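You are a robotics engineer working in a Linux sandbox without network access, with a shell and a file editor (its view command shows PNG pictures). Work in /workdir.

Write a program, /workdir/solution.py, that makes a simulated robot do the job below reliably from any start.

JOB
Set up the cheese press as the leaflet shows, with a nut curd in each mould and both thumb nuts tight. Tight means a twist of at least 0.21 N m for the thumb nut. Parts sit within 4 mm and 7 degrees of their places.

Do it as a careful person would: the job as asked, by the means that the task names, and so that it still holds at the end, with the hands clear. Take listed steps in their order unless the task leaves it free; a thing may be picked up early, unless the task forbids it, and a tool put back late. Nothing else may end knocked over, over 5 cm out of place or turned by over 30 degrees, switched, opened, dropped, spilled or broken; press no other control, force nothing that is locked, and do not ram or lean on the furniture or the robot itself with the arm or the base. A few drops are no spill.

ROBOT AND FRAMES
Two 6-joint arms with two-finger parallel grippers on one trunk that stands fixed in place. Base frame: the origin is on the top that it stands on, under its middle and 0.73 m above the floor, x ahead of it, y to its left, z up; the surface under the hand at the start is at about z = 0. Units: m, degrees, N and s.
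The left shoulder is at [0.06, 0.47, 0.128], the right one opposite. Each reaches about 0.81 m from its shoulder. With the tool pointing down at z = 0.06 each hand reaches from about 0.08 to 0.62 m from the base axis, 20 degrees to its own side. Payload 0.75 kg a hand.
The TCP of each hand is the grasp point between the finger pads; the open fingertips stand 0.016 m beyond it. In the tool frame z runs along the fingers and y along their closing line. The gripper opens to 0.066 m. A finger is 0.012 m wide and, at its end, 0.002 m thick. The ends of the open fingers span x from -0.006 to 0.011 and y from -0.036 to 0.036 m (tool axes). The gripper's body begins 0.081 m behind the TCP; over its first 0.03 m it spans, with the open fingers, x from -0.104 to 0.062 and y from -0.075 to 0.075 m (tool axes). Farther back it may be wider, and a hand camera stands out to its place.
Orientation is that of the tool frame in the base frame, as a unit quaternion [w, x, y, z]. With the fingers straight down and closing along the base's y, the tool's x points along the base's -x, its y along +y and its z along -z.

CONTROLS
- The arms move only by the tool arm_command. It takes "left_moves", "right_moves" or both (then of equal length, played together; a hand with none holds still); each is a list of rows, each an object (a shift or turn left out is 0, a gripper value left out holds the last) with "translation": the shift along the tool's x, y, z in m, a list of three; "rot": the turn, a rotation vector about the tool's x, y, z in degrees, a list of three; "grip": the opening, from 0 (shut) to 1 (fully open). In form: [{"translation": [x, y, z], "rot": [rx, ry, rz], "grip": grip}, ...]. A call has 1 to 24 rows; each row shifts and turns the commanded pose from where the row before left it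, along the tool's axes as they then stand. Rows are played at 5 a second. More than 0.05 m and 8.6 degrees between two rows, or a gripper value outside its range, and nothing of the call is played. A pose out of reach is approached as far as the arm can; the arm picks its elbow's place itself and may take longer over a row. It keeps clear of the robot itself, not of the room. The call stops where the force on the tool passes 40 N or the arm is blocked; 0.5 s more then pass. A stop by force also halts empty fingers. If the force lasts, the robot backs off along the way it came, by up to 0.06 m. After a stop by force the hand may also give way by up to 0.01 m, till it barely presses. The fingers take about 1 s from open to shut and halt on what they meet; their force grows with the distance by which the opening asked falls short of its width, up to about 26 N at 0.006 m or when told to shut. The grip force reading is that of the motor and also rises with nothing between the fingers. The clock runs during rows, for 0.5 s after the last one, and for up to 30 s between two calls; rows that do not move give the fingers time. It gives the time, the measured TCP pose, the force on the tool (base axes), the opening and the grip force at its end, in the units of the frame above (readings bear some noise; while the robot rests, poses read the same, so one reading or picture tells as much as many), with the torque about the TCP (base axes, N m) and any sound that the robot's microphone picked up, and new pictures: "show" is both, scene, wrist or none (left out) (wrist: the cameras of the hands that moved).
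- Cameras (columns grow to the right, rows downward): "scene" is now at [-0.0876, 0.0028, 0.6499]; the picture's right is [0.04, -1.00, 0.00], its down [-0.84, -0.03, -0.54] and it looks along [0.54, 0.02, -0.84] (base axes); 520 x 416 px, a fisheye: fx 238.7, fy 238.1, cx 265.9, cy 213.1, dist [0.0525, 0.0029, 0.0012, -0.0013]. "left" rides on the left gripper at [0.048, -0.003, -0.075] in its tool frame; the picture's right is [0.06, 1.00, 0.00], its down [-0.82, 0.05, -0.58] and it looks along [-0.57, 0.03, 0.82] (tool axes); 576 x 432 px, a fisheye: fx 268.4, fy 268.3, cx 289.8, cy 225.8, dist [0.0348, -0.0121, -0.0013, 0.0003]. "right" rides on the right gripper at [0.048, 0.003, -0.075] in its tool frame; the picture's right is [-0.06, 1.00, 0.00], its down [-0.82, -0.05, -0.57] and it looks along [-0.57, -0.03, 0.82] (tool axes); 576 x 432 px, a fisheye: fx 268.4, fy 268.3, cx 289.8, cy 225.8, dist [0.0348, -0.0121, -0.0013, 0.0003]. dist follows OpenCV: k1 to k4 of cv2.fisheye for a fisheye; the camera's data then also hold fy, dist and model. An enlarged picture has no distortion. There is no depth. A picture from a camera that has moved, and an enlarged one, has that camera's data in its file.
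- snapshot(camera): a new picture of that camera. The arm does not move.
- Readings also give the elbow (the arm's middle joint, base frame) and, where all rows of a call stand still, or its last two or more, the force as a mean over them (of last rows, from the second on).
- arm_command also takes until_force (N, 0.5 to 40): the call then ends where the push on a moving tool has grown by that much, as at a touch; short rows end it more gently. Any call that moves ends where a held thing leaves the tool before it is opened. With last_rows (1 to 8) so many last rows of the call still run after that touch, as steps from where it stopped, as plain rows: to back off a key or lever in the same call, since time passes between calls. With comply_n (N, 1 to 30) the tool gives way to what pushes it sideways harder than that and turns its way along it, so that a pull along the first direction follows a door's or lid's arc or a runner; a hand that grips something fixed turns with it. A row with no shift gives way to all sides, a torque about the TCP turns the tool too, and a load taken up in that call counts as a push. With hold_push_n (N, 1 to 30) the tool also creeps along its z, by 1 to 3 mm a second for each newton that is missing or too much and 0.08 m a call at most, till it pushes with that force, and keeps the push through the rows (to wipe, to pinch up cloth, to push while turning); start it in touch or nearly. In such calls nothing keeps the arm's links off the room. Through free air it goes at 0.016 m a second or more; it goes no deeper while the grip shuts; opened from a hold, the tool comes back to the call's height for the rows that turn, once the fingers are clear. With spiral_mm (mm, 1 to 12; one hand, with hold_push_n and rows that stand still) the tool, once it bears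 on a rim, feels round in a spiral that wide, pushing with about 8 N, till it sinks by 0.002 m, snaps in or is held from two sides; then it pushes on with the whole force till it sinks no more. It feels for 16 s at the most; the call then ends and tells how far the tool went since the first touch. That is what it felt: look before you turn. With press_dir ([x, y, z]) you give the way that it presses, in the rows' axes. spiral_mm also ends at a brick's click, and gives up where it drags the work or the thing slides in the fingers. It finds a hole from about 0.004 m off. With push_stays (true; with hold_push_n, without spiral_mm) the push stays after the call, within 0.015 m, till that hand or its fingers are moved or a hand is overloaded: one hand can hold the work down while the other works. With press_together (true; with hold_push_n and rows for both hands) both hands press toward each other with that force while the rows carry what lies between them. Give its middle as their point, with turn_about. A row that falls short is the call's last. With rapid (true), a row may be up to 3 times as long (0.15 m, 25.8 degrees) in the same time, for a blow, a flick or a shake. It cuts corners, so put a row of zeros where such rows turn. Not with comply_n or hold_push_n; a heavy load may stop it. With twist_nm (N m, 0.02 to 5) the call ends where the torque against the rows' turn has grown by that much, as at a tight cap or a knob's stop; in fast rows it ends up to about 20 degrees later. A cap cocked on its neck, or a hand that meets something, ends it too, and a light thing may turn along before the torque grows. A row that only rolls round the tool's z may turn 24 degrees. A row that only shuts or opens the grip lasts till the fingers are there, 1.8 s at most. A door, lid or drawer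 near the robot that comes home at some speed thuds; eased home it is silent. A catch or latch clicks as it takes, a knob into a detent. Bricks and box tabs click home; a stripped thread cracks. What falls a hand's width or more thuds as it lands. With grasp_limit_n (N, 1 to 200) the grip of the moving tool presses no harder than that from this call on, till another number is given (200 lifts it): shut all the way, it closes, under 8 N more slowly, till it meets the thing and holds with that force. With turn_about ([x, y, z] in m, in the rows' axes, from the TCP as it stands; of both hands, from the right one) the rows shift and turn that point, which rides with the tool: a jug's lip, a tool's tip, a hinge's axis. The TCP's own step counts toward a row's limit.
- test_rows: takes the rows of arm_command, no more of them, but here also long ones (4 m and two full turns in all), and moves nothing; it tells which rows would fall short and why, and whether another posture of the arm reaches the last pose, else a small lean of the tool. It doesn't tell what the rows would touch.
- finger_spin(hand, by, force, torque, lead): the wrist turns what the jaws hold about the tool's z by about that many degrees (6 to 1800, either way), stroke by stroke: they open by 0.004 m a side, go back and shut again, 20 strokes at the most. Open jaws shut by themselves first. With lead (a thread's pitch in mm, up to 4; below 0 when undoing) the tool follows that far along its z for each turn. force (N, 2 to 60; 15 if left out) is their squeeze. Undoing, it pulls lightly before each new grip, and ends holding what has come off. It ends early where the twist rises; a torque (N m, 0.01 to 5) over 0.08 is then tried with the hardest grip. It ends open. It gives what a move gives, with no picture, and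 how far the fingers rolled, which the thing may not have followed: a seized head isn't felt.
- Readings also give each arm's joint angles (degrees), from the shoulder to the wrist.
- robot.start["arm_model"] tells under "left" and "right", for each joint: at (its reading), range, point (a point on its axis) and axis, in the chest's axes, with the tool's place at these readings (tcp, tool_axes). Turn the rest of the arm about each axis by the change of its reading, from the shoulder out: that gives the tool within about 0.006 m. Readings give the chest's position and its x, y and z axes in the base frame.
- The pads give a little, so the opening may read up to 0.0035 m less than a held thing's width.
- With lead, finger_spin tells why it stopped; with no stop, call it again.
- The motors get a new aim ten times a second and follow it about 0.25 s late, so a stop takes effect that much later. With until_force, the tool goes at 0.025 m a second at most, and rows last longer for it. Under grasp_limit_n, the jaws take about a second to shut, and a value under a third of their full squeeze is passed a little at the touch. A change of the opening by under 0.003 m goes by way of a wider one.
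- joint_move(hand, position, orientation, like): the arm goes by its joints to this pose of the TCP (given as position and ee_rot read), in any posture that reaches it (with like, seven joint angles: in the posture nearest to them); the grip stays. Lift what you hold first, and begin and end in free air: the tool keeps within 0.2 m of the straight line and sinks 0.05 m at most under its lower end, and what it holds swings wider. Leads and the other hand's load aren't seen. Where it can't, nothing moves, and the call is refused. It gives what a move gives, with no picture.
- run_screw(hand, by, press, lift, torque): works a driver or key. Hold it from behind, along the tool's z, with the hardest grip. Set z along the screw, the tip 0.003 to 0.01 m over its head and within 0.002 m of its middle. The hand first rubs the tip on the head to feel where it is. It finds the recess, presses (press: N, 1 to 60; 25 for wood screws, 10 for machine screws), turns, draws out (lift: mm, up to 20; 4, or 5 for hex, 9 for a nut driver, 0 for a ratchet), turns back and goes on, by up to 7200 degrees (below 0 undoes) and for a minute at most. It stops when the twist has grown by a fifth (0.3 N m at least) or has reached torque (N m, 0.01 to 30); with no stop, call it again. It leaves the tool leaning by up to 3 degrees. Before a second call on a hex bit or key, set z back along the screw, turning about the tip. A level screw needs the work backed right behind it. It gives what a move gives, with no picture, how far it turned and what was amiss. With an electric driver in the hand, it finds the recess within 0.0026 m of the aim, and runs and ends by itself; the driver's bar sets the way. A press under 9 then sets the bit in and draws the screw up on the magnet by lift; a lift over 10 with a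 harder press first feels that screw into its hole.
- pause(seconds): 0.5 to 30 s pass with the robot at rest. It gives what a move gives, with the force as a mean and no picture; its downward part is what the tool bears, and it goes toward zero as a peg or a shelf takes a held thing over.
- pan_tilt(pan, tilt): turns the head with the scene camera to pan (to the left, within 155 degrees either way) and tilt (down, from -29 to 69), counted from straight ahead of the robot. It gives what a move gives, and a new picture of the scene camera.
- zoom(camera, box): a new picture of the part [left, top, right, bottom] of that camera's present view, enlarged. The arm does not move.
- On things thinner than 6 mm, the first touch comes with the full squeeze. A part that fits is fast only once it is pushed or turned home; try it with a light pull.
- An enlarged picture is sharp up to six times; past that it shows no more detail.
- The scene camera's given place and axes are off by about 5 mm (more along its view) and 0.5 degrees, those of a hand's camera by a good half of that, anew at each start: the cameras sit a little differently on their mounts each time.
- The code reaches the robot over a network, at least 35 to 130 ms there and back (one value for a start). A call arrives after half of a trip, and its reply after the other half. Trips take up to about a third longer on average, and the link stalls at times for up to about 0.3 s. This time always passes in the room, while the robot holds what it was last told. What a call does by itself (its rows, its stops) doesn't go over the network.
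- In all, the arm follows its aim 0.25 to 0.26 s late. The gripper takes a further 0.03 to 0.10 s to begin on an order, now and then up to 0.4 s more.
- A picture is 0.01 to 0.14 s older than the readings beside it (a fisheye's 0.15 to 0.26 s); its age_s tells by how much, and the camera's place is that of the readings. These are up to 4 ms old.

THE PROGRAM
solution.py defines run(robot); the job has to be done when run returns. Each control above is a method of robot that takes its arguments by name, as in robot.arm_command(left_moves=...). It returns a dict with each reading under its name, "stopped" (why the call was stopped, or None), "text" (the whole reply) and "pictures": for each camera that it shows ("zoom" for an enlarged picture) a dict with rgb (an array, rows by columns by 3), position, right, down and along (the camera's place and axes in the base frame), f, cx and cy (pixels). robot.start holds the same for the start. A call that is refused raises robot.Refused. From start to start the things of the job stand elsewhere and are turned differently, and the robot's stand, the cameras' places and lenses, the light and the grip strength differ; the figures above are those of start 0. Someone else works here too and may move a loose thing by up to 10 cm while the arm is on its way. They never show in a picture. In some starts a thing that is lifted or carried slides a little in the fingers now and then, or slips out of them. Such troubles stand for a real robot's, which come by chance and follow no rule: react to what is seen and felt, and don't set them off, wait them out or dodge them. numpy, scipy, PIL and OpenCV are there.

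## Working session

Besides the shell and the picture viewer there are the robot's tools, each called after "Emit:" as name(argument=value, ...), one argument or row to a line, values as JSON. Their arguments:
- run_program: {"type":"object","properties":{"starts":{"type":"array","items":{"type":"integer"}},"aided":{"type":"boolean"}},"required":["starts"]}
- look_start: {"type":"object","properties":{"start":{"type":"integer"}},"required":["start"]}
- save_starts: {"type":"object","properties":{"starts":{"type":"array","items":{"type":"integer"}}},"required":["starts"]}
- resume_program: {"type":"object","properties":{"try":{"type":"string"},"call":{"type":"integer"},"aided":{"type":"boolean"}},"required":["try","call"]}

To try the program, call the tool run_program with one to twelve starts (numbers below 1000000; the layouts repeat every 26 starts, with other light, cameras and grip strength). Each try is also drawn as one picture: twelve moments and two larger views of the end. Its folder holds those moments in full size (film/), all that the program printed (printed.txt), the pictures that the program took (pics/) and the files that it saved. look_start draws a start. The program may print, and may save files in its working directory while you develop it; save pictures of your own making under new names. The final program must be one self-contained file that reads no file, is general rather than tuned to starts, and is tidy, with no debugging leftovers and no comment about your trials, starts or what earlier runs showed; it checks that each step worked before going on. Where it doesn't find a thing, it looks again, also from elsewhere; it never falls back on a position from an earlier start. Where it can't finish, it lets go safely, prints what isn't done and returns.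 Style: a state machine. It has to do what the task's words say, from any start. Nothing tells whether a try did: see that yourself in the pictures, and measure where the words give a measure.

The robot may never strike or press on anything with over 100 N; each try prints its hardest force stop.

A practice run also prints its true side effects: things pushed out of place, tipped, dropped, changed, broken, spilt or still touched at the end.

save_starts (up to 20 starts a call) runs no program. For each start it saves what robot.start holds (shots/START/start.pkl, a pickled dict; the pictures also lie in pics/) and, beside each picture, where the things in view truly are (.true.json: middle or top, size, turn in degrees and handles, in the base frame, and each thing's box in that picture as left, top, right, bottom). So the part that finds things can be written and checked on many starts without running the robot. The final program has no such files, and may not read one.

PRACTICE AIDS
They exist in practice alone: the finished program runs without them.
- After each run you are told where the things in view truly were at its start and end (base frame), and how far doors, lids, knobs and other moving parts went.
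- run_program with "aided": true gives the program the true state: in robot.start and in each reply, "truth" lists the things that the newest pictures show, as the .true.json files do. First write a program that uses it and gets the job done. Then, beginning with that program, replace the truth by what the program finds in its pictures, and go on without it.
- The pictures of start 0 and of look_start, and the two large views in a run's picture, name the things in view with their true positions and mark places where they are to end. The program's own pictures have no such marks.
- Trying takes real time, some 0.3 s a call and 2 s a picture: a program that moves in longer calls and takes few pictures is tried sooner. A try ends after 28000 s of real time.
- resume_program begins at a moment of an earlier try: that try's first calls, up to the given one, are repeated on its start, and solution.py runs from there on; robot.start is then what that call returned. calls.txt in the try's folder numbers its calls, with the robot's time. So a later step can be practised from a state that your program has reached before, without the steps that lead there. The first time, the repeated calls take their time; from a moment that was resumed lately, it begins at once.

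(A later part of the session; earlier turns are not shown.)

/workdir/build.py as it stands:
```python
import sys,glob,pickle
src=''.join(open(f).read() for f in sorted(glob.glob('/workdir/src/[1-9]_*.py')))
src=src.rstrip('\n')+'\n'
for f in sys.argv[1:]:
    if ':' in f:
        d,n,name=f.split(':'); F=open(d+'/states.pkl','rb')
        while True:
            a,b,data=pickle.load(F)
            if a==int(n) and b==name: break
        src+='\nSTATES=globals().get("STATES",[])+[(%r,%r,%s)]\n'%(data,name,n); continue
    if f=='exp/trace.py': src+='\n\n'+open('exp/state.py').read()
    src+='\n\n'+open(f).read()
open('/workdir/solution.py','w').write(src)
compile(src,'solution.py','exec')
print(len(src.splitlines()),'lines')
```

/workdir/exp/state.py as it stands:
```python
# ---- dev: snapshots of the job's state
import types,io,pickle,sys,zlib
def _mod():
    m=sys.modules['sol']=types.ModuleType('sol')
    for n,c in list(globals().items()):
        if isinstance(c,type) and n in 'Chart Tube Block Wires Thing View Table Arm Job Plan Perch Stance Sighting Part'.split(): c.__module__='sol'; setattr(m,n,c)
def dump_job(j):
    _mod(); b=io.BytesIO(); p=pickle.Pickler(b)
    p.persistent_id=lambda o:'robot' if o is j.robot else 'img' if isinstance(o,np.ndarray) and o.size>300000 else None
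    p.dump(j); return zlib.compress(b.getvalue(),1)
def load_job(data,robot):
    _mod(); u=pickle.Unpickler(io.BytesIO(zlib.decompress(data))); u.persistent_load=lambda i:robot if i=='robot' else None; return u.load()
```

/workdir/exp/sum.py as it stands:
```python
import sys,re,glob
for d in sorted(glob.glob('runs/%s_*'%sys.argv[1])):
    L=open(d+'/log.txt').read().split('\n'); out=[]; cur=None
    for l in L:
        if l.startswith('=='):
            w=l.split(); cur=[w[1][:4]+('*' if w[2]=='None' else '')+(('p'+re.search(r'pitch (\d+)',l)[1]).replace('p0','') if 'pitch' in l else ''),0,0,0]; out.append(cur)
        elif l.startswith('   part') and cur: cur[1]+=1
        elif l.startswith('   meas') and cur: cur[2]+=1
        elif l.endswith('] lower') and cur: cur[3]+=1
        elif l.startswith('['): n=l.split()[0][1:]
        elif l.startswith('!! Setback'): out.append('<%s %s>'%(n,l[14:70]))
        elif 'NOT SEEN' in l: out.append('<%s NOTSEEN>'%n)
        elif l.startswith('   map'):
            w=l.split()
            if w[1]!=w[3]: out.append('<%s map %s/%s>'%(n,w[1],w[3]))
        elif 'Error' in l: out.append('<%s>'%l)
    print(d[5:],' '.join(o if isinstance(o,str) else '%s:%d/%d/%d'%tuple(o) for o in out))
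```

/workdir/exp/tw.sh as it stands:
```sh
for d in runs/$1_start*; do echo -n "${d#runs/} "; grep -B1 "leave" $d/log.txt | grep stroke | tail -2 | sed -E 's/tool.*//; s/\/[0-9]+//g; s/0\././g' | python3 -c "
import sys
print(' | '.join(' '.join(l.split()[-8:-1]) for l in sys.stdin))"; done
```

```bash
cd /workdir && grep -E "map|search|==" runs/050_start216/log.txt | cut -c1-200 | sed -n 2,14p; python3 build.py exp/trace.py
```

```text
== disc ('disc', -1) right cost 0.2 at [ 321.1 -259.1   10. ] tilt 0 pitch 0 x 3 spot None
   map 11 of 12 []
== disc ('disc', 1) left cost 0.3 at [369.9 309.4  10. ] tilt 0 pitch 0 x 3 spot None
   map 10 of 11 []
[103 156s] search
   map 10 of 11 []
   map 10 of 11 []
   map 10 of 11 []
   map 10 of 11 []
   map 10 of 11 []
   map 11 of 11 [('mould', 156, 313, 29, 10)]
== mould ('mould', -1) right cost 1.0 at [ 533.2 -287.3    4.3] tilt 11 pitch 0 x 3 spot None
   map 10 of 10 []
2107 lines
```

Emit:
run_program(
  starts=[212,217,66,113,221,224,237,254,241,252,249,257],
)

```text
start 212: the program ran to its end; ended at 1161 s after 793 calls; force stops 0; side effects: none; picture: runs/051_start212/film.png
truly, at the start (base frame, m): press base middle [0.305, -0.06, 0.083], turned -90.0 degrees; drain disc middle [0.204, 0.262, 0.015], turned 158.0 degrees; drain disc middle [0.271, -0.344, 0.015], turned 12.0 degrees; cheese mould middle [0.341, 0.288, 0.035], turned 168.0 degrees; cheese mould middle [0.509, -0.428, 0.03], turned -102.0 degrees; nut curd middle [0.421, 0.059, 0.024], turned 28.0 degrees; nut curd middle [0.178, -0.091, 0.021], turned -79.0 degrees; wooden follower middle [0.489, 0.228, 0.028], turned -167.0 degrees; wooden follower middle [0.191, -0.364, 0.028], turned -153.0 degrees; press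 spring middle [0.167, 0.027, 0.012], turned 131.0 degrees; press spring middle [0.392, -0.417, 0.022], turned -158.0 degrees; cross bar middle [0.42, -0.171, 0.016], turned -105.0 degrees; thumb nut middle [0.262, 0.106, 0.018], turned 71.0 degrees; thumb nut middle [0.242, -0.248, 0.018], turned -91.0 degrees; green prep board middle [0.35, -0.06, 0.005], turned -90.0 degrees; leaflet middle [0.623, -0.06, 0.133], turned -90.0 degrees
truly, at the end (base frame, m): press base middle [0.305, -0.06, 0.083], turned -90.0 degrees; cheese mould middle [0.304, -0.103, 0.051], turned 156.0 degrees; cheese mould middle [0.306, -0.018, 0.051], turned -161.0 degrees; wooden follower middle [0.306, -0.018, 0.082], turned -138.0 degrees; wooden follower middle [0.305, -0.103, 0.082], turned -143.0 degrees; press spring middle [0.305, 0.04, 0.124], turned 89.0 degrees; press spring middle [0.306, -0.159, 0.124], turned -168.0 degrees; cross bar middle [0.304, -0.059, 0.106], turned -90.0 degrees; thumb nut middle [0.305, 0.04, 0.144], turned 169.0 degrees; thumb nut middle [0.305, -0.16, 0.144], turned 2.0 degrees; cream cloth middle [0.357, 0.45, 0.009], its own corners [[0.234, 0.355, 0.001], [0.241, 0.506, 0.001], [0.479, 0.551, 0.001], [0.478, 0.39, 0.001]], 43% lying open; red cloth middle [0.34, -0.564, 0.005], its own corners [[0.475, -0.494, 0.001], [0.468, -0.639, 0.001], [0.217, -0.665, 0.001], [0.21, -0.528, 0.001]], 56% lying open; green prep board middle [0.35, -0.06, 0.005], turned -90.0 degrees
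The press is set up and both thumb nuts are tight.

start 217: the program ran to its end; ended at 1189 s after 838 calls; force stops 0; side effects: none; picture: runs/051_start217/film.png
truly, at the start (base frame, m): press base middle [0.252, 0.073, 0.082], turned 173.0 degrees; drain disc middle [0.31, 0.194, 0.015], turned 124.0 degrees; drain disc middle [0.427, -0.277, 0.015], turned 89.0 degrees; cheese mould middle [0.209, 0.332, 0.035], turned -171.0 degrees; cheese mould middle [0.347, -0.346, 0.035], turned 1.0 degrees; nut curd middle [0.481, 0.348, 0.024], turned 79.0 degrees; nut curd middle [0.524, -0.354, 0.02], turned 156.0 degrees; wooden follower middle [0.443, 0.221, 0.028], turned 22.0 degrees; wooden follower middle [0.169, -0.111, 0.023], turned -2.0 degrees; press spring middle [0.536, 0.233, 0.012], turned -135.0 degrees; press spring middle [0.484, -0.022, 0.022], turned 33.0 degrees; cross bar middle [0.425, -0.01, 0.016], turned -90.0 degrees; thumb nut middle [0.163, 0.236, 0.008], turned 157.0 degrees; thumb nut middle [0.343, -0.068, 0.018], turned -24.0 degrees; green prep board middle [0.35, -0.01, 0.005], turned -90.0 degrees; leaflet middle [0.623, -0.01, 0.133], turned -90.0 degrees
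truly, at the end (base frame, m): press base middle [0.253, 0.072, 0.082], turned 172.0 degrees; cheese mould middle [0.213, 0.077, 0.049], turned -178.0 degrees; cheese mould middle [0.294, 0.066, 0.05], turned -28.0 degrees; wooden follower middle [0.213, 0.077, 0.08], turned 52.0 degrees; wooden follower middle [0.294, 0.066, 0.081], turned -49.0 degrees; press spring middle [0.153, 0.086, 0.121], turned -103.0 degrees; press spring middle [0.35, 0.059, 0.125], turned 31.0 degrees; cross bar middle [0.253, 0.072, 0.105], turned -8.0 degrees; thumb nut middle [0.153, 0.086, 0.141], turned 100.0 degrees; thumb nut middle [0.351, 0.059, 0.145], turned 100.0 degrees; cream cloth middle [0.357, 0.5, 0.009], its own corners [[0.234, 0.405, 0.001], [0.241, 0.556, 0.001], [0.479, 0.6, 0.001], [0.478, 0.44, 0.001]], 43% lying open; red cloth middle [0.339, -0.514, 0.005], its own corners [[0.474, -0.444, 0.001], [0.467, -0.589, 0.001], [0.217, -0.615, 0.001], [0.209, -0.478, 0.001]], 56% lying open; green prep board middle [0.35, -0.01, 0.005], turned -90.0 degrees
The press is set up and both thumb nuts are tight.

start 66: the program ran to its end; ended at 1571 s after 1070 calls; force stops 0; side effects: none; picture: runs/051_start66/film.png
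truly, at the start (base frame, m): press base middle [0.164, 0.152, 0.079], turned -89.0 degrees; drain disc middle [0.206, -0.116, 0.015], turned -17.0 degrees; drain disc middle [0.301, -0.317, 0.015], turned -91.0 degrees; cheese mould middle [0.507, 0.312, 0.035], turned -137.0 degrees; cheese mould middle [0.484, -0.238, 0.035], turned 2.0 degrees; nut curd middle [0.397, 0.279, 0.024], turned -33.0 degrees; nut curd middle [0.176, -0.341, 0.02], turned 147.0 degrees; wooden follower middle [0.322, 0.262, 0.028], turned 109.0 degrees; wooden follower middle [0.267, -0.207, 0.028], turned -50.0 degrees; press spring middle [0.225, 0.318, 0.022], turned -59.0 degrees; press spring middle [0.283, -0.016, 0.022], turned 7.0 degrees; cross bar middle [0.405, 0.015, 0.016], turned -100.0 degrees; thumb nut middle [0.291, 0.36, 0.012], turned 147.0 degrees; thumb nut middle [0.507, -0.316, 0.018], turned 134.0 degrees; red cloth middle [0.339, -0.514, 0.005], its own corners [[0.474, -0.444, 0.001], [0.467, -0.589, 0.001], [0.217, -0.615, 0.001], [0.209, -0.478, 0.001]], 56% lying open; cream cloth middle [0.357, 0.5, 0.009], its own corners [[0.234, 0.405, 0.001], [0.241, 0.556, 0.001], [0.479, 0.6, 0.001], [0.478, 0.44, 0.001]], 43% lying open
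truly, at the end (base frame, m): press base middle [0.165, 0.153, 0.079], turned -89.0 degrees; cheese mould middle [0.169, 0.111, 0.047], turned -110.0 degrees; cheese mould middle [0.167, 0.194, 0.047], turned -58.0 degrees; wooden follower middle [0.162, 0.194, 0.077], turned 131.0 degrees; wooden follower middle [0.163, 0.111, 0.077], turned 170.0 degrees; press spring middle [0.155, 0.253, 0.118], turned -99.0 degrees; press spring middle [0.159, 0.053, 0.119], turned -42.0 degrees; cross bar middle [0.16, 0.153, 0.101], turned -89.0 degrees; thumb nut middle [0.154, 0.253, 0.138], turned 54.0 degrees; thumb nut middle [0.157, 0.053, 0.139], turned 158.0 degrees; cream cloth middle [0.357, 0.5, 0.009], its own corners [[0.234, 0.405, 0.001], [0.241, 0.556, 0.001], [0.479, 0.6, 0.001], [0.478, 0.44, 0.001]], 43% lying open; red cloth middle [0.339, -0.514, 0.005], its own corners [[0.474, -0.444, 0.001], [0.467, -0.589, 0.001], [0.217, -0.615, 0.001], [0.209, -0.478, 0.001]], 56% lying open; green prep board middle [0.35, -0.01, 0.005], turned -90.0 degrees
Setback in reach: the mould is no longer where it was
The press is set up and both thumb nuts are tight.

start 113: the program ran to its end; ended at 1301 s after 884 calls; force stops 0; side effects: none; picture: runs/051_start113/film.png
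truly, at the start (base frame, m): press base middle [0.252, 0.073, 0.082], turned 173.0 degrees; drain disc middle [0.31, 0.194, 0.015], turned 124.0 degrees; drain disc middle [0.427, -0.277, 0.015], turned 89.0 degrees; cheese mould middle [0.209, 0.332, 0.035], turned -171.0 degrees; cheese mould middle [0.347, -0.346, 0.035], turned 1.0 degrees; nut curd middle [0.481, 0.348, 0.024], turned 79.0 degrees; nut curd middle [0.524, -0.353, 0.02], turned 156.0 degrees; wooden follower middle [0.443, 0.221, 0.028], turned 22.0 degrees; wooden follower middle [0.169, -0.111, 0.023], turned -2.0 degrees; press spring middle [0.536, 0.233, 0.012], turned -135.0 degrees; press spring middle [0.484, -0.022, 0.022], turned 33.0 degrees; cross bar middle [0.425, -0.01, 0.016], turned -90.0 degrees; thumb nut middle [0.163, 0.236, 0.008], turned 157.0 degrees; thumb nut middle [0.343, -0.068, 0.018], turned -24.0 degrees; green prep board middle [0.35, -0.01, 0.005], turned -90.0 degrees; cream cloth middle [0.357, 0.5, 0.009], its own corners [[0.234, 0.405, 0.001], [0.241, 0.556, 0.001], [0.479, 0.601, 0.001], [0.478, 0.44, 0.001]], 43% lying open
truly, at the end (base frame, m): press base middle [0.253, 0.073, 0.082], turned 173.0 degrees; cheese mould middle [0.211, 0.079, 0.049], turned -178.0 degrees; cheese mould middle [0.293, 0.067, 0.05], turned -24.0 degrees; wooden follower middle [0.211, 0.079, 0.08], turned 65.0 degrees; wooden follower middle [0.292, 0.066, 0.081], turned -40.0 degrees; press spring middle [0.154, 0.085, 0.121], turned 67.0 degrees; press spring middle [0.351, 0.06, 0.124], turned 45.0 degrees; cross bar middle [0.253, 0.072, 0.105], turned -7.0 degrees; thumb nut middle [0.153, 0.085, 0.141], turned 110.0 degrees; thumb nut middle [0.351, 0.06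, 0.144], turned 23.0 degrees; cream cloth middle [0.357, 0.5, 0.009], its own corners [[0.234, 0.405, 0.001], [0.241, 0.556, 0.001], [0.479, 0.601, 0.001], [0.478, 0.44, 0.001]], 43% lying open; red cloth middle [0.34, -0.514, 0.005], its own corners [[0.475, -0.444, 0.001], [0.468, -0.589, 0.001], [0.217, -0.615, 0.001], [0.21, -0.478, 0.001]], 56% lying open; green prep board middle [0.35, -0.01, 0.005], turned -90.0 degrees
The press is set up and both thumb nuts are tight.

start 221: the program ran to its end; ended at 1270 s after 888 calls; force stops 0; side effects: none; picture: runs/051_start221/film.png
truly, at the start (base frame, m): press base middle [0.242, -0.104, 0.083], turned -96.0 degrees; drain disc middle [0.244, 0.26, 0.015], turned 81.0 degrees; drain disc middle [0.357, -0.411, 0.015], turned 10.0 degrees; cheese mould middle [0.524, 0.215, 0.031], turned -150.0 degrees; cheese mould middle [0.221, -0.41, 0.035], turned -40.0 degrees; nut curd middle [0.252, 0.181, 0.024], turned 73.0 degrees; nut curd middle [0.343, -0.232, 0.024], turned 133.0 degrees; wooden follower middle [0.328, 0.168, 0.028], turned -173.0 degrees; wooden follower middle [0.17, -0.303, 0.026], turned 123.0 degrees; press spring middle [0.433, 0.282, 0.008], turned 6.0 degrees; press spring middle [0.455, -0.208, 0.022], turned 81.0 degrees; cross bar middle [0.417, -0.101, 0.016], turned -90.0 degrees; thumb nut middle [0.303, 0.279, 0.008], turned 96.0 degrees; thumb nut middle [0.28, -0.3, 0.018], turned -125.0 degrees; green prep board middle [0.342, -0.1, 0.005], turned -90.0 degrees; cream cloth middle [0.357, 0.4, 0.009], its own corners [[0.234, 0.305, 0.001], [0.241, 0.456, 0.001], [0.479, 0.501, 0.001], [0.478, 0.34, 0.001]], 43% lying open
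truly, at the end (base frame, m): press base middle [0.242, -0.104, 0.083], turned -96.0 degrees; cheese mould middle [0.237, -0.145, 0.051], turned -168.0 degrees; cheese mould middle [0.247, -0.063, 0.051], turned -25.0 degrees; wooden follower middle [0.246, -0.063, 0.082], turned -9.0 degrees; wooden follower middle [0.237, -0.145, 0.082], turned 90.0 degrees; press spring middle [0.252, -0.005, 0.124], turned 47.0 degrees; press spring middle [0.232, -0.202, 0.124], turned 44.0 degrees; cross bar middle [0.241, -0.103, 0.106], turned -96.0 degrees; thumb nut middle [0.252, -0.004, 0.144], turned -18.0 degrees; thumb nut middle [0.232, -0.203, 0.144], turned -19.0 degrees; cream cloth middle [0.357, 0.4, 0.009], its own corners [[0.234, 0.305, 0.001], [0.241, 0.456, 0.001], [0.479, 0.501, 0.001], [0.478, 0.34, 0.001]], 43% lying open; red cloth middle [0.34, -0.614, 0.005], its own corners [[0.475, -0.544, 0.001], [0.468, -0.689, 0.001], [0.217, -0.715, 0.001], [0.21, -0.578, 0.001]], 56% lying open; green prep board middle [0.342, -0.1, 0.005], turned -91.0 degrees; leaflet middle [0.622, -0.183, 0.133], turned -90.0 degrees
The press is set up and both thumb nuts are tight.

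start 224: the program ran to its end; ended at 1371 s after 949 calls; force stops 0; side effects: none; picture: runs/051_start224/film.png
truly, at the start (base frame, m): press base middle [0.299, -0.111, 0.083], turned -90.0 degrees; drain disc middle [0.48, 0.239, 0.015], turned 127.0 degrees; drain disc middle [0.247, -0.465, 0.015], turned -175.0 degrees; cheese mould middle [0.376, 0.2, 0.035], turned 8.0 degrees; cheese mould middle [0.505, -0.463, 0.031], turned -156.0 degrees; nut curd middle [0.164, 0.03, 0.019], turned -67.0 degrees; nut curd middle [0.325, -0.293, 0.024], turned 79.0 degrees; wooden follower middle [0.242, 0.245, 0.028], turned -104.0 degrees; wooden follower middle [0.33, -0.482, 0.025], turned -86.0 degrees; press spring middle [0.195, -0.062, 0.022], turned -151.0 degrees; press spring middle [0.455, -0.335, 0.022], turned 179.0 degrees; cross bar middle [0.448, -0.106, 0.016], turned -68.0 degrees; thumb nut middle [0.387, 0.133, 0.018], turned 171.0 degrees; thumb nut middle [0.189, -0.162, 0.018], turned 15.0 degrees; green prep board middle [0.344, -0.111, 0.005], turned -90.0 degrees; cream cloth middle [0.357, 0.4, 0.009], its own corners [[0.234, 0.305, 0.001], [0.241, 0.456, 0.001], [0.479, 0.5, 0.001], [0.478, 0.34, 0.001]], 43% lying open
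truly, at the end (base frame, m): press base middle [0.298, -0.11, 0.083], turned -89.0 degrees; cheese mould middle [0.299, -0.151, 0.051], turned -32.0 degrees; cheese mould middle [0.297, -0.07, 0.051], turned 125.0 degrees; wooden follower middle [0.297, -0.07, 0.082], turned 48.0 degrees; wooden follower middle [0.299, -0.15, 0.082], turned -126.0 degrees; press spring middle [0.297, -0.012, 0.124], turned 178.0 degrees; press spring middle [0.3, -0.21, 0.124], turned 150.0 degrees; cross bar middle [0.299, -0.11, 0.106], turned -89.0 degrees; thumb nut middle [0.297, -0.01, 0.144], turned 57.0 degrees; thumb nut middle [0.3, -0.21, 0.144], turned 156.0 degrees; cream cloth middle [0.357, 0.4, 0.009], its own corners [[0.234, 0.305, 0.001], [0.241, 0.456, 0.001], [0.479, 0.5, 0.001], [0.478, 0.34, 0.001]], 43% lying open; red cloth middle [0.339, -0.614, 0.005], its own corners [[0.474, -0.544, 0.001], [0.467, -0.689, 0.001], [0.217, -0.715, 0.001], [0.209, -0.578, 0.001]], 56% lying open; green prep board middle [0.345, -0.111, 0.005], turned -90.0 degrees; leaflet middle [0.623, -0.11, 0.133], turned -90.0 degrees
Setback in reach: the curd is no longer where it was
The press is set up and both thumb nuts are tight.

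start 237: the program ran to its end; ended at 1434 s after 1086 calls; force stops 0; side effects: none; picture: runs/051_start237/film.png
truly, at the start (base frame, m): press base middle [0.238, -0.126, 0.082], turned -170.0 degrees; drain disc middle [0.17, 0.196, 0.01], turned 22.0 degrees; drain disc middle [0.394, -0.349, 0.015], turned 82.0 degrees; cheese mould middle [0.507, 0.353, 0.031], turned -165.0 degrees; cheese mould middle [0.262, 0.021, 0.035], turned -171.0 degrees; nut curd middle [0.36, 0.223, 0.024], turned 135.0 degrees; nut curd middle [0.249, -0.387, 0.02], turned 81.0 degrees; wooden follower middle [0.394, 0.364, 0.024], turned 175.0 degrees; wooden follower middle [0.165, 0.016, 0.018], turned 149.0 degrees; press spring middle [0.171, 0.25, 0.008], turned -90.0 degrees; press spring middle [0.502, -0.08, 0.022], turned 76.0 degrees; cross bar middle [0.463, 0.083, 0.016], turned 98.0 degrees; thumb nut middle [0.286, 0.314, 0.018], turned -92.0 degrees; thumb nut middle [0.377, -0.287, 0.018], turned -122.0 degrees; green prep board middle [0.35, -0.01, 0.005], turned -90.0 degrees; cream cloth middle [0.357, 0.5, 0.009], its own corners [[0.234, 0.405, 0.001], [0.241, 0.556, 0.001], [0.479, 0.601, 0.001], [0.478, 0.44, 0.001]], 43% lying open
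truly, at the end (base frame, m): press base middle [0.236, -0.127, 0.082], turned -171.0 degrees; cheese mould middle [0.195, -0.134, 0.049], turned 37.0 degrees; cheese mould middle [0.276, -0.12, 0.05], turned -173.0 degrees; wooden follower middle [0.276, -0.12, 0.081], turned -136.0 degrees; wooden follower middle [0.195, -0.133, 0.08], turned 168.0 degrees; press spring middle [0.333, -0.112, 0.124], turned 106.0 degrees; press spring middle [0.136, -0.142, 0.121], turned 24.0 degrees; cross bar middle [0.235, -0.127, 0.104], turned -171.0 degrees; thumb nut middle [0.334, -0.112, 0.144], turned -172.0 degrees; thumb nut middle [0.136, -0.143, 0.141], turned -31.0 degrees; cream cloth middle [0.357, 0.5, 0.009], its own corners [[0.234, 0.405, 0.001], [0.241, 0.556, 0.001], [0.479, 0.601, 0.001], [0.478, 0.44, 0.001]], 43% lying open; red cloth middle [0.34, -0.514, 0.005], its own corners [[0.475, -0.444, 0.001], [0.468, -0.589, 0.001], [0.217, -0.615, 0.001], [0.21, -0.478, 0.001]], 56% lying open; green prep board middle [0.35, -0.01, 0.005], turned -90.0 degrees
Setback in lift: the right arm stopped in row 4 (right hand): the held thing left the tool; the commanded pose is now the measured one
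The press is set up and both thumb nuts are tight.

start 254: the program ran to its end; ended at 1238 s after 833 calls; force stops 0; side effects: none; picture: runs/051_start254/film.png
truly, at the start (base frame, m): press base middle [0.263, -0.069, 0.082], turned 24.0 degrees; drain disc middle [0.115, 0.145, 0.005], turned -68.0 degrees; drain disc middle [0.325, -0.225, 0.015], turned 52.0 degrees; cheese mould middle [0.308, 0.251, 0.035], turned -54.0 degrees; cheese mould middle [0.44, -0.15, 0.035], turned -90.0 degrees; nut curd middle [0.201, 0.385, 0.024], turned -36.0 degrees; nut curd middle [0.308, -0.315, 0.024], turned 132.0 degrees; wooden follower middle [0.489, 0.303, 0.028], turned 44.0 degrees; wooden follower middle [0.215, -0.252, 0.028], turned -150.0 degrees; press spring middle [0.427, 0.315, 0.022], turned -19.0 degrees; press spring middle [0.169, -0.196, 0.012], turned 178.0 degrees; cross bar middle [0.425, 0.04, 0.016], turned -90.0 degrees; thumb nut middle [0.309, 0.418, 0.008], turned 58.0 degrees; thumb nut middle [0.427, -0.269, 0.018], turned -64.0 degrees; green prep board middle [0.35, 0.04, 0.005], turned -90.0 degrees; cream cloth middle [0.357, 0.55, 0.009], its own corners [[0.234, 0.455, 0.001], [0.241, 0.606, 0.001], [0.479, 0.65, 0.001], [0.478, 0.49, 0.001]], 43% lying open
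truly, at the end (base frame, m): press base middle [0.263, -0.069, 0.082], turned 23.0 degrees; cheese mould middle [0.225, -0.086, 0.049], turned -110.0 degrees; cheese mould middle [0.301, -0.054, 0.05], turned -116.0 degrees; wooden follower middle [0.301, -0.053, 0.081], turned 97.0 degrees; wooden follower middle [0.225, -0.086, 0.08], turned -155.0 degrees; press spring middle [0.354, -0.03, 0.124], turned 3.0 degrees; press spring middle [0.171, -0.107, 0.122], turned 180.0 degrees; cross bar middle [0.263, -0.068, 0.105], turned -157.0 degrees; thumb nut middle [0.355, -0.03, 0.144], turned 73.0 degrees; thumb nut middle [0.17, -0.108, 0.142], turned -19.0 degrees; red cloth middle [0.339, -0.464, 0.005], its own corners [[0.474, -0.394, 0.001], [0.467, -0.539, 0.001], [0.217, -0.565, 0.001], [0.209, -0.428, 0.001]], 56% lying open; cream cloth middle [0.357, 0.55, 0.009], its own corners [[0.234, 0.455, 0.001], [0.241, 0.606, 0.001], [0.479, 0.65, 0.001], [0.478, 0.49, 0.001]], 43% lying open; green prep board middle [0.35, 0.04, 0.005], turned -90.0 degrees
Setback in reach: the bar is no longer where it was
The press is set up and both thumb nuts are tight.

start 241: the program ran to its end; ended at 1366 s after 982 calls; force stops 0; side effects: none; picture: runs/051_start241/film.png
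truly, at the start (base frame, m): press base middle [0.293, -0.146, 0.083], turned 41.0 degrees; drain disc middle [0.405, 0.06, 0.015], turned 45.0 degrees; drain disc middle [0.184, -0.319, 0.013], turned -155.0 degrees; cheese mould middle [0.166, 0.056, 0.03], turned 74.0 degrees; cheese mould middle [0.375, -0.37, 0.035], turned 134.0 degrees; nut curd middle [0.523, 0.184, 0.02], turned 78.0 degrees; nut curd middle [0.176, -0.39, 0.02], turned 1.0 degrees; wooden follower middle [0.324, 0.207, 0.028], turned 22.0 degrees; wooden follower middle [0.22, -0.461, 0.028], turned 168.0 degrees; press spring middle [0.405, 0.271, 0.008], turned 2.0 degrees; press spring middle [0.482, -0.327, 0.022], turned -151.0 degrees; cross bar middle [0.477, -0.127, 0.016], turned -100.0 degrees; thumb nut middle [0.178, 0.2, 0.01], turned 25.0 degrees; thumb nut middle [0.462, -0.435, 0.018], turned 69.0 degrees; red cloth middle [0.339, -0.614, 0.005], its own corners [[0.474, -0.544, 0.001], [0.467, -0.689, 0.001], [0.217, -0.715, 0.001], [0.209, -0.578, 0.001]], 56% lying open; green prep board middle [0.35, -0.11, 0.005], turned -90.0 degrees
truly, at the end (base frame, m): press base middle [0.293, -0.146, 0.083], turned 41.0 degrees; cheese mould middle [0.262, -0.172, 0.051], turned 71.0 degrees; cheese mould middle [0.324, -0.118, 0.051], turned 112.0 degrees; wooden follower middle [0.324, -0.117, 0.082], turned 72.0 degrees; wooden follower middle [0.263, -0.172, 0.082], turned -162.0 degrees; press spring middle [0.369, -0.081, 0.124], turned -168.0 degrees; press spring middle [0.217, -0.21, 0.124], turned 168.0 degrees; cross bar middle [0.293, -0.145, 0.106], turned -140.0 degrees; thumb nut middle [0.369, -0.08, 0.144], turned -53.0 degrees; thumb nut middle [0.217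, -0.211, 0.144], turned 115.0 degrees; cream cloth middle [0.357, 0.4, 0.009], its own corners [[0.234, 0.305, 0.001], [0.241, 0.456, 0.001], [0.479, 0.5, 0.001], [0.478, 0.34, 0.001]], 43% lying open; red cloth middle [0.339, -0.614, 0.005], its own corners [[0.474, -0.544, 0.001], [0.467, -0.689, 0.001], [0.217, -0.715, 0.001], [0.209, -0.578, 0.001]], 56% lying open; green prep board middle [0.35, -0.11, 0.005], turned -90.0 degrees; leaflet middle [0.623, -0.11, 0.133], turned -90.0 degrees
Setback in reach: the disc is no longer where it was
The press is set up and both thumb nuts are tight.

start 252: the program ran to its end; ended at 1125 s after 823 calls; force stops 0; side effects: none; picture: runs/051_start252/film.png
truly, at the start (base frame, m): press base middle [0.296, -0.056, 0.083], turned -90.0 degrees; drain disc middle [0.331, 0.342, 0.005], turned -89.0 degrees; drain disc middle [0.216, -0.415, 0.015], turned -32.0 degrees; cheese mould middle [0.531, 0.255, 0.025], turned 114.0 degrees; cheese mould middle [0.336, -0.321, 0.035], turned 109.0 degrees; nut curd middle [0.308, 0.231, 0.024], turned -155.0 degrees; nut curd middle [0.203, -0.029, 0.024], turned -80.0 degrees; wooden follower middle [0.393, 0.248, 0.028], turned -62.0 degrees; wooden follower middle [0.453, -0.267, 0.028], turned -178.0 degrees; press spring middle [0.416, 0.081, 0.022], turned 132.0 degrees; press spring middle [0.256, -0.27, 0.022], turned 40.0 degrees; cross bar middle [0.442, -0.093, 0.016], turned -66.0 degrees; thumb nut middle [0.268, 0.323, 0.008], turned 54.0 degrees; thumb nut middle [0.351, -0.395, 0.018], turned 71.0 degrees; green prep board middle [0.341, -0.056, 0.005], turned -90.0 degrees; cream cloth middle [0.357, 0.45, 0.009], its own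 corners [[0.234, 0.355, 0.001], [0.241, 0.506, 0.001], [0.479, 0.551, 0.001], [0.478, 0.39, 0.001]], 43% lying open
truly, at the end (base frame, m): press base middle [0.296, -0.056, 0.083], turned -90.0 degrees; cheese mould middle [0.295, -0.098, 0.051], turned 134.0 degrees; cheese mould middle [0.296, -0.013, 0.051], turned 98.0 degrees; wooden follower middle [0.296, -0.013, 0.082], turned -42.0 degrees; wooden follower middle [0.296, -0.099, 0.082], turned 161.0 degrees; press spring middle [0.295, 0.043, 0.124], turned 161.0 degrees; press spring middle [0.296, -0.155, 0.124], turned 38.0 degrees; cross bar middle [0.296, -0.057, 0.106], turned -90.0 degrees; thumb nut middle [0.296, 0.044, 0.144], turned -72.0 degrees; thumb nut middle [0.296, -0.156, 0.144], turned 179.0 degrees; cream cloth middle [0.357, 0.45, 0.009], its own corners [[0.234, 0.355, 0.001], [0.241, 0.506, 0.001], [0.479, 0.551, 0.001], [0.478, 0.39, 0.001]], 43% lying open; red cloth middle [0.34, -0.564, 0.005], its own corners [[0.475, -0.494, 0.001], [0.468, -0.639, 0.001], [0.217, -0.665, 0.001], [0.21, -0.528, 0.001]], 56% lying open; green prep board middle [0.341, -0.056, 0.005], turned -90.0 degrees
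The press is set up and both thumb nuts are tight.

start 249: the program ran to its end; ended at 1229 s after 890 calls; force stops 0; side effects: none; picture: runs/051_start249/film.png
truly, at the start (base frame, m): press base middle [0.305, -0.11, 0.083], turned -90.0 degrees; drain disc middle [0.514, 0.229, 0.014], turned -15.0 degrees; drain disc middle [0.451, -0.404, 0.015], turned -20.0 degrees; cheese mould middle [0.246, 0.226, 0.035], turned 53.0 degrees; cheese mould middle [0.428, -0.265, 0.035], turned 12.0 degrees; nut curd middle [0.17, -0.083, 0.019], turned 103.0 degrees; nut curd middle [0.208, -0.249, 0.024], turned -137.0 degrees; wooden follower middle [0.388, 0.205, 0.028], turned 65.0 degrees; wooden follower middle [0.306, -0.481, 0.025], turned 97.0 degrees; press spring middle [0.178, 0.056, 0.012], turned -90.0 degrees; press spring middle [0.2, -0.011, 0.022], turned -13.0 degrees; cross bar middle [0.471, -0.075, 0.016], turned 90.0 degrees; thumb nut middle [0.321, 0.246, 0.018], turned -23.0 degrees; thumb nut middle [0.31, -0.322, 0.018], turned 89.0 degrees; green prep board middle [0.35, -0.11, 0.005], turned -90.0 degrees; leaflet middle [0.623, -0.11, 0.133], turned -90.0 degrees
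truly, at the end (base frame, m): press base middle [0.303, -0.109, 0.083], turned -89.0 degrees; cheese mould middle [0.303, -0.151, 0.051], turned 105.0 degrees; cheese mould middle [0.302, -0.068, 0.051], turned -4.0 degrees; wooden follower middle [0.302, -0.069, 0.082], turned -134.0 degrees; wooden follower middle [0.303, -0.15, 0.082], turned 59.0 degrees; press spring middle [0.3, -0.009, 0.124], turned -80.0 degrees; press spring middle [0.304, -0.209, 0.124], turned 18.0 degrees; cross bar middle [0.302, -0.11, 0.106], turned 91.0 degrees; thumb nut middle [0.301, -0.009, 0.144], turned -145.0 degrees; thumb nut middle [0.305, -0.209, 0.144], turned -152.0 degrees; cream cloth middle [0.357, 0.4, 0.009], its own corners [[0.234, 0.305, 0.001], [0.241, 0.456, 0.001], [0.479, 0.5, 0.001], [0.478, 0.34, 0.001]], 43% lying open; red cloth middle [0.339, -0.614, 0.005], its own corners [[0.474, -0.544, 0.001], [0.467, -0.689, 0.001], [0.217, -0.715, 0.001], [0.209, -0.578, 0.001]], 56% lying open; green prep board middle [0.35, -0.11, 0.005], turned -90.0 degrees; leaflet middle [0.623, -0.11, 0.133], turned -90.0 degrees
The press is set up and both thumb nuts are tight.

start 257: the program ran to its end; ended at 1197 s after 900 calls; force stops 0; side effects: none; picture: runs/051_start257/film.png
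truly, at the start (base frame, m): press base middle [0.305, -0.11, 0.083], turned -90.0 degrees; drain disc middle [0.177, 0.019, 0.011], turned -75.0 degrees; drain disc middle [0.226, -0.467, 0.015], turned -119.0 degrees; cheese mould middle [0.315, 0.226, 0.035], turned -168.0 degrees; cheese mould middle [0.197, -0.147, 0.035], turned 88.0 degrees; nut curd middle [0.179, 0.163, 0.021], turned -117.0 degrees; nut curd middle [0.241, -0.341, 0.024], turned 19.0 degrees; wooden follower middle [0.538, 0.201, 0.018], turned 86.0 degrees; wooden follower middle [0.386, -0.43, 0.028], turned -64.0 degrees; press spring middle [0.481, 0.114, 0.022], turned -37.0 degrees; press spring middle [0.481, -0.187, 0.022], turned -154.0 degrees; cross bar middle [0.424, -0.062, 0.016], turned 91.0 degrees; thumb nut middle [0.272, 0.12, 0.018], turned -81.0 degrees; thumb nut middle [0.484, -0.434, 0.018], turned -46.0 degrees; green prep board middle [0.35, -0.11, 0.005], turned -90.0 degrees; leaflet middle [0.631, -0.098, 0.133], turned -90.0 degrees
truly, at the end (base frame, m): press base middle [0.305, -0.11, 0.083], turned -89.0 degrees; cheese mould middle [0.306, -0.151, 0.051], turned 132.0 degrees; cheese mould middle [0.305, -0.067, 0.051], turned 109.0 degrees; wooden follower middle [0.305, -0.068, 0.082], turned -74.0 degrees; wooden follower middle [0.307, -0.151, 0.082], turned -85.0 degrees; press spring middle [0.305, -0.01, 0.124], turned -116.0 degrees; press spring middle [0.305, -0.21, 0.124], turned 162.0 degrees; cross bar middle [0.305, -0.109, 0.106], turned 91.0 degrees; thumb nut middle [0.304, -0.01, 0.144], turned 153.0 degrees; thumb nut middle [0.306, -0.21, 0.144], turned 37.0 degrees; cream cloth middle [0.357, 0.4, 0.009], its own corners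 [[0.234, 0.305, 0.001], [0.241, 0.456, 0.001], [0.479, 0.5, 0.001], [0.478, 0.34, 0.001]], 43% lying open; red cloth middle [0.339, -0.614, 0.005], its own corners [[0.474, -0.544, 0.001], [0.467, -0.689, 0.001], [0.217, -0.715, 0.001], [0.209, -0.578, 0.001]], 56% lying open; green prep board middle [0.35, -0.11, 0.005], turned -90.0 degrees; leaflet middle [0.631, -0.098, 0.133], turned -90.0 degrees
The press is set up and both thumb nuts are tight.
```

```bash
cd /workdir; python3 exp/sum.py 051 | sed -E 's/ [a-z*]+(p[0-9]+)?:[345]\/[24]\/1//g; s/ perc:[0345]\/0\/0//g' | cut -c1-300; bash exp/tw.sh 051; python3 exp/x6.py 051 | cut -c1-200
```

```text
051_start113 nutp15:9/2/1
051_start212 nut:8/2/1
051_start217 nutp15:8/2/1
051_start221 bar:4/4/2 nut:8/2/1
051_start224 curd:0/0/0 <271 reach: the curd is no longer where it was | all:0.68/335> nutp15:9/4/1
051_start237 curd:4/0/0 <241 lift: the right arm stopped in row 4 (right hand): the h> <246 NOTSEEN> nut:9/2/1
051_start241 disc:0/0/0 <53 reach: the disc is no longer where it was | all:0.56/289> nutp30:10/2/1
051_start249 nutp15:8/2/1
051_start252 nut:8/2/1
051_start254 bar*:0/0/0 <357 reach: the bar is no longer where it was | all:0.51/228[> nutp15:9/4/1 perc:6/0/0
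051_start257 curdp15:4/6/1 follp15:5/6/1 nutp15:8/4/1
051_start66 moul*:0/0/0 <184 reach: the mould is no longer where it was | all:0.56/35> curdp30:4/4/2 follp15:4/6/1 nutp15:10/2/1
051_start113 18:.12 18:.14 18:.12 18:.22 11:.32 5:.34 4:.34 | 6:.35 4:.32 4:.30 5:.24 6:.34 4:.37 3:.40
051_start212 stroke 734 18:.11 18:.21 12:.34 4:.33 4:.40 | 8:.19 8:.26 7:.28 6:.32 5:.29 5:.34 4:.35
051_start217 18:.12 18:.22 11:.25 9:.24 9:.29 6:.35 4:.37 | 18:.11 18:.10 18:.13 18:.17 16:.37 3:.40 2:.38
051_start221 829 18:.07 18:.13 18:.24 10:.33 5:.40 2:.37 | 9:.21 9:.28 7:.31 6:.32 5:.32 5:.35 4:.36
051_start224 stroke 886 18:.07 18:.22 13:.32 6:.34 5:.40 | 11:.31 5:.28 5:.27 7:.30 6:.33 5:.31 5:.39
051_start237 18:.10 18:.09 18:.18 14:.26 7:.34 4:.30 4:.34 | 4:.27 6:.31 4:.26 4:.28 6:.32 4:.31 4:.32
051_start241 18:.12 18:.19 15:.32 5:.26 5:.27 8:.36 4:.46 | 8:.23 10:.27 7:.26 7:.25 8:.33 4:.34 4:.35
051_start249 832 18:.12 18:.20 14:.27 8:.35 4:.38 3:.45 | 12:.28 7:.25 7:.26 8:.28 7:.31 5:.33 5:.36
051_start252 763 18:.06 18:.10 18:.16 17:.32 5:.36 3:.40 | 10:.24 8:.26 7:.26 7:.22 7:.33 4:.34 3:.35
051_start254 18:.04 18:.06 18:.17 16:.27 7:.26 7:.38 3:.37 | 6:.27 6:.24 7:.33 5:.34 4:.30 4:.35 4:.38
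051_start257 stroke 839 18:.12 18:.21 11:.28 6:.32 4:.38 | 7:.30 5:.35 3:.24 3:.30 5:.29 5:.33 4:.35
051_start66 stroke 1004 18:.36 4:.47 2:.46 | 8:.29 6:.23 6:.28 6:.31 5:.32 4:.32 4:.36
11 central; end tilts [0.2, 0.2, 0.3, 0.3, 0.3, 0.4, 0.4, 0.5, 0.5, 0.6, 1.0] stirred 6
051/113:451 x+2 h-0.1 t-0.2 st0 |@30 +0.6 +0.5 t-0.1 y-0.0 F2>2
051/212:424 x+2 h0.6 t-0.4 st0 |@30 +0.7 +0.7 t+0.0 y+0.1 F3>2
051/217:427 x+3 h-0.4 t-0.6 st3 |@30 -0.8 +0.7 t-0.0 y-0.0 F3>1
051/221:474 x+2 h71.9 t-0.5 st4 |@30 +1.6 -2.4 t-1.2 y-0.4 Fnan>nan
051/221:511 x+2 h1.1 t1. st1 |@30 +0.3 +0.1 t+0.1 y-0.1 F3>5
051/224:545 x+4 h0.5 t0.4 st2 |@30 +0.7 -0.4 t-0.5 y-0.1 F3>3
051/237:557 x+2 h-0.1 t-0.2 st0 |@30 +0.3 +0.1 t-0.3 y-0.1 Fnan>nan
051/237:630 x+2 h0.2 t0.5 st2 |@30 +0.7 +0.1 t-0.2 y-0.1 F3>3
051/241:587 x+0 h0. t0.3 st2 |@30 +1.5 -0.3 t-0.1 y+0.1 F3>2
051/249:520 x-23 h0.3 t-0.1 st0 |@30 -0.8 +0.7 t-0.1 y-0.1 F3>3
051/252:440 x+3 h0.3 t-0.3 st0 |@30 -0.1 -0.6 t-0.2 y-0.3 F3>2
051/254:434 x-20 h0.3 t0.2 st1 |@30 +0.9 -0.4 t-0.6 y-0.2 F2>2
051/257:515 x+3 h0.7 t-0.3 st0 |@30 +0.7 +0.4 t-0.3 y-0.1 F2>2
051/66:599 x-22 h1.3 t0.1 st0 |@30 -0.8 +0.3 t-0.1 y-0.1 F3>2
```

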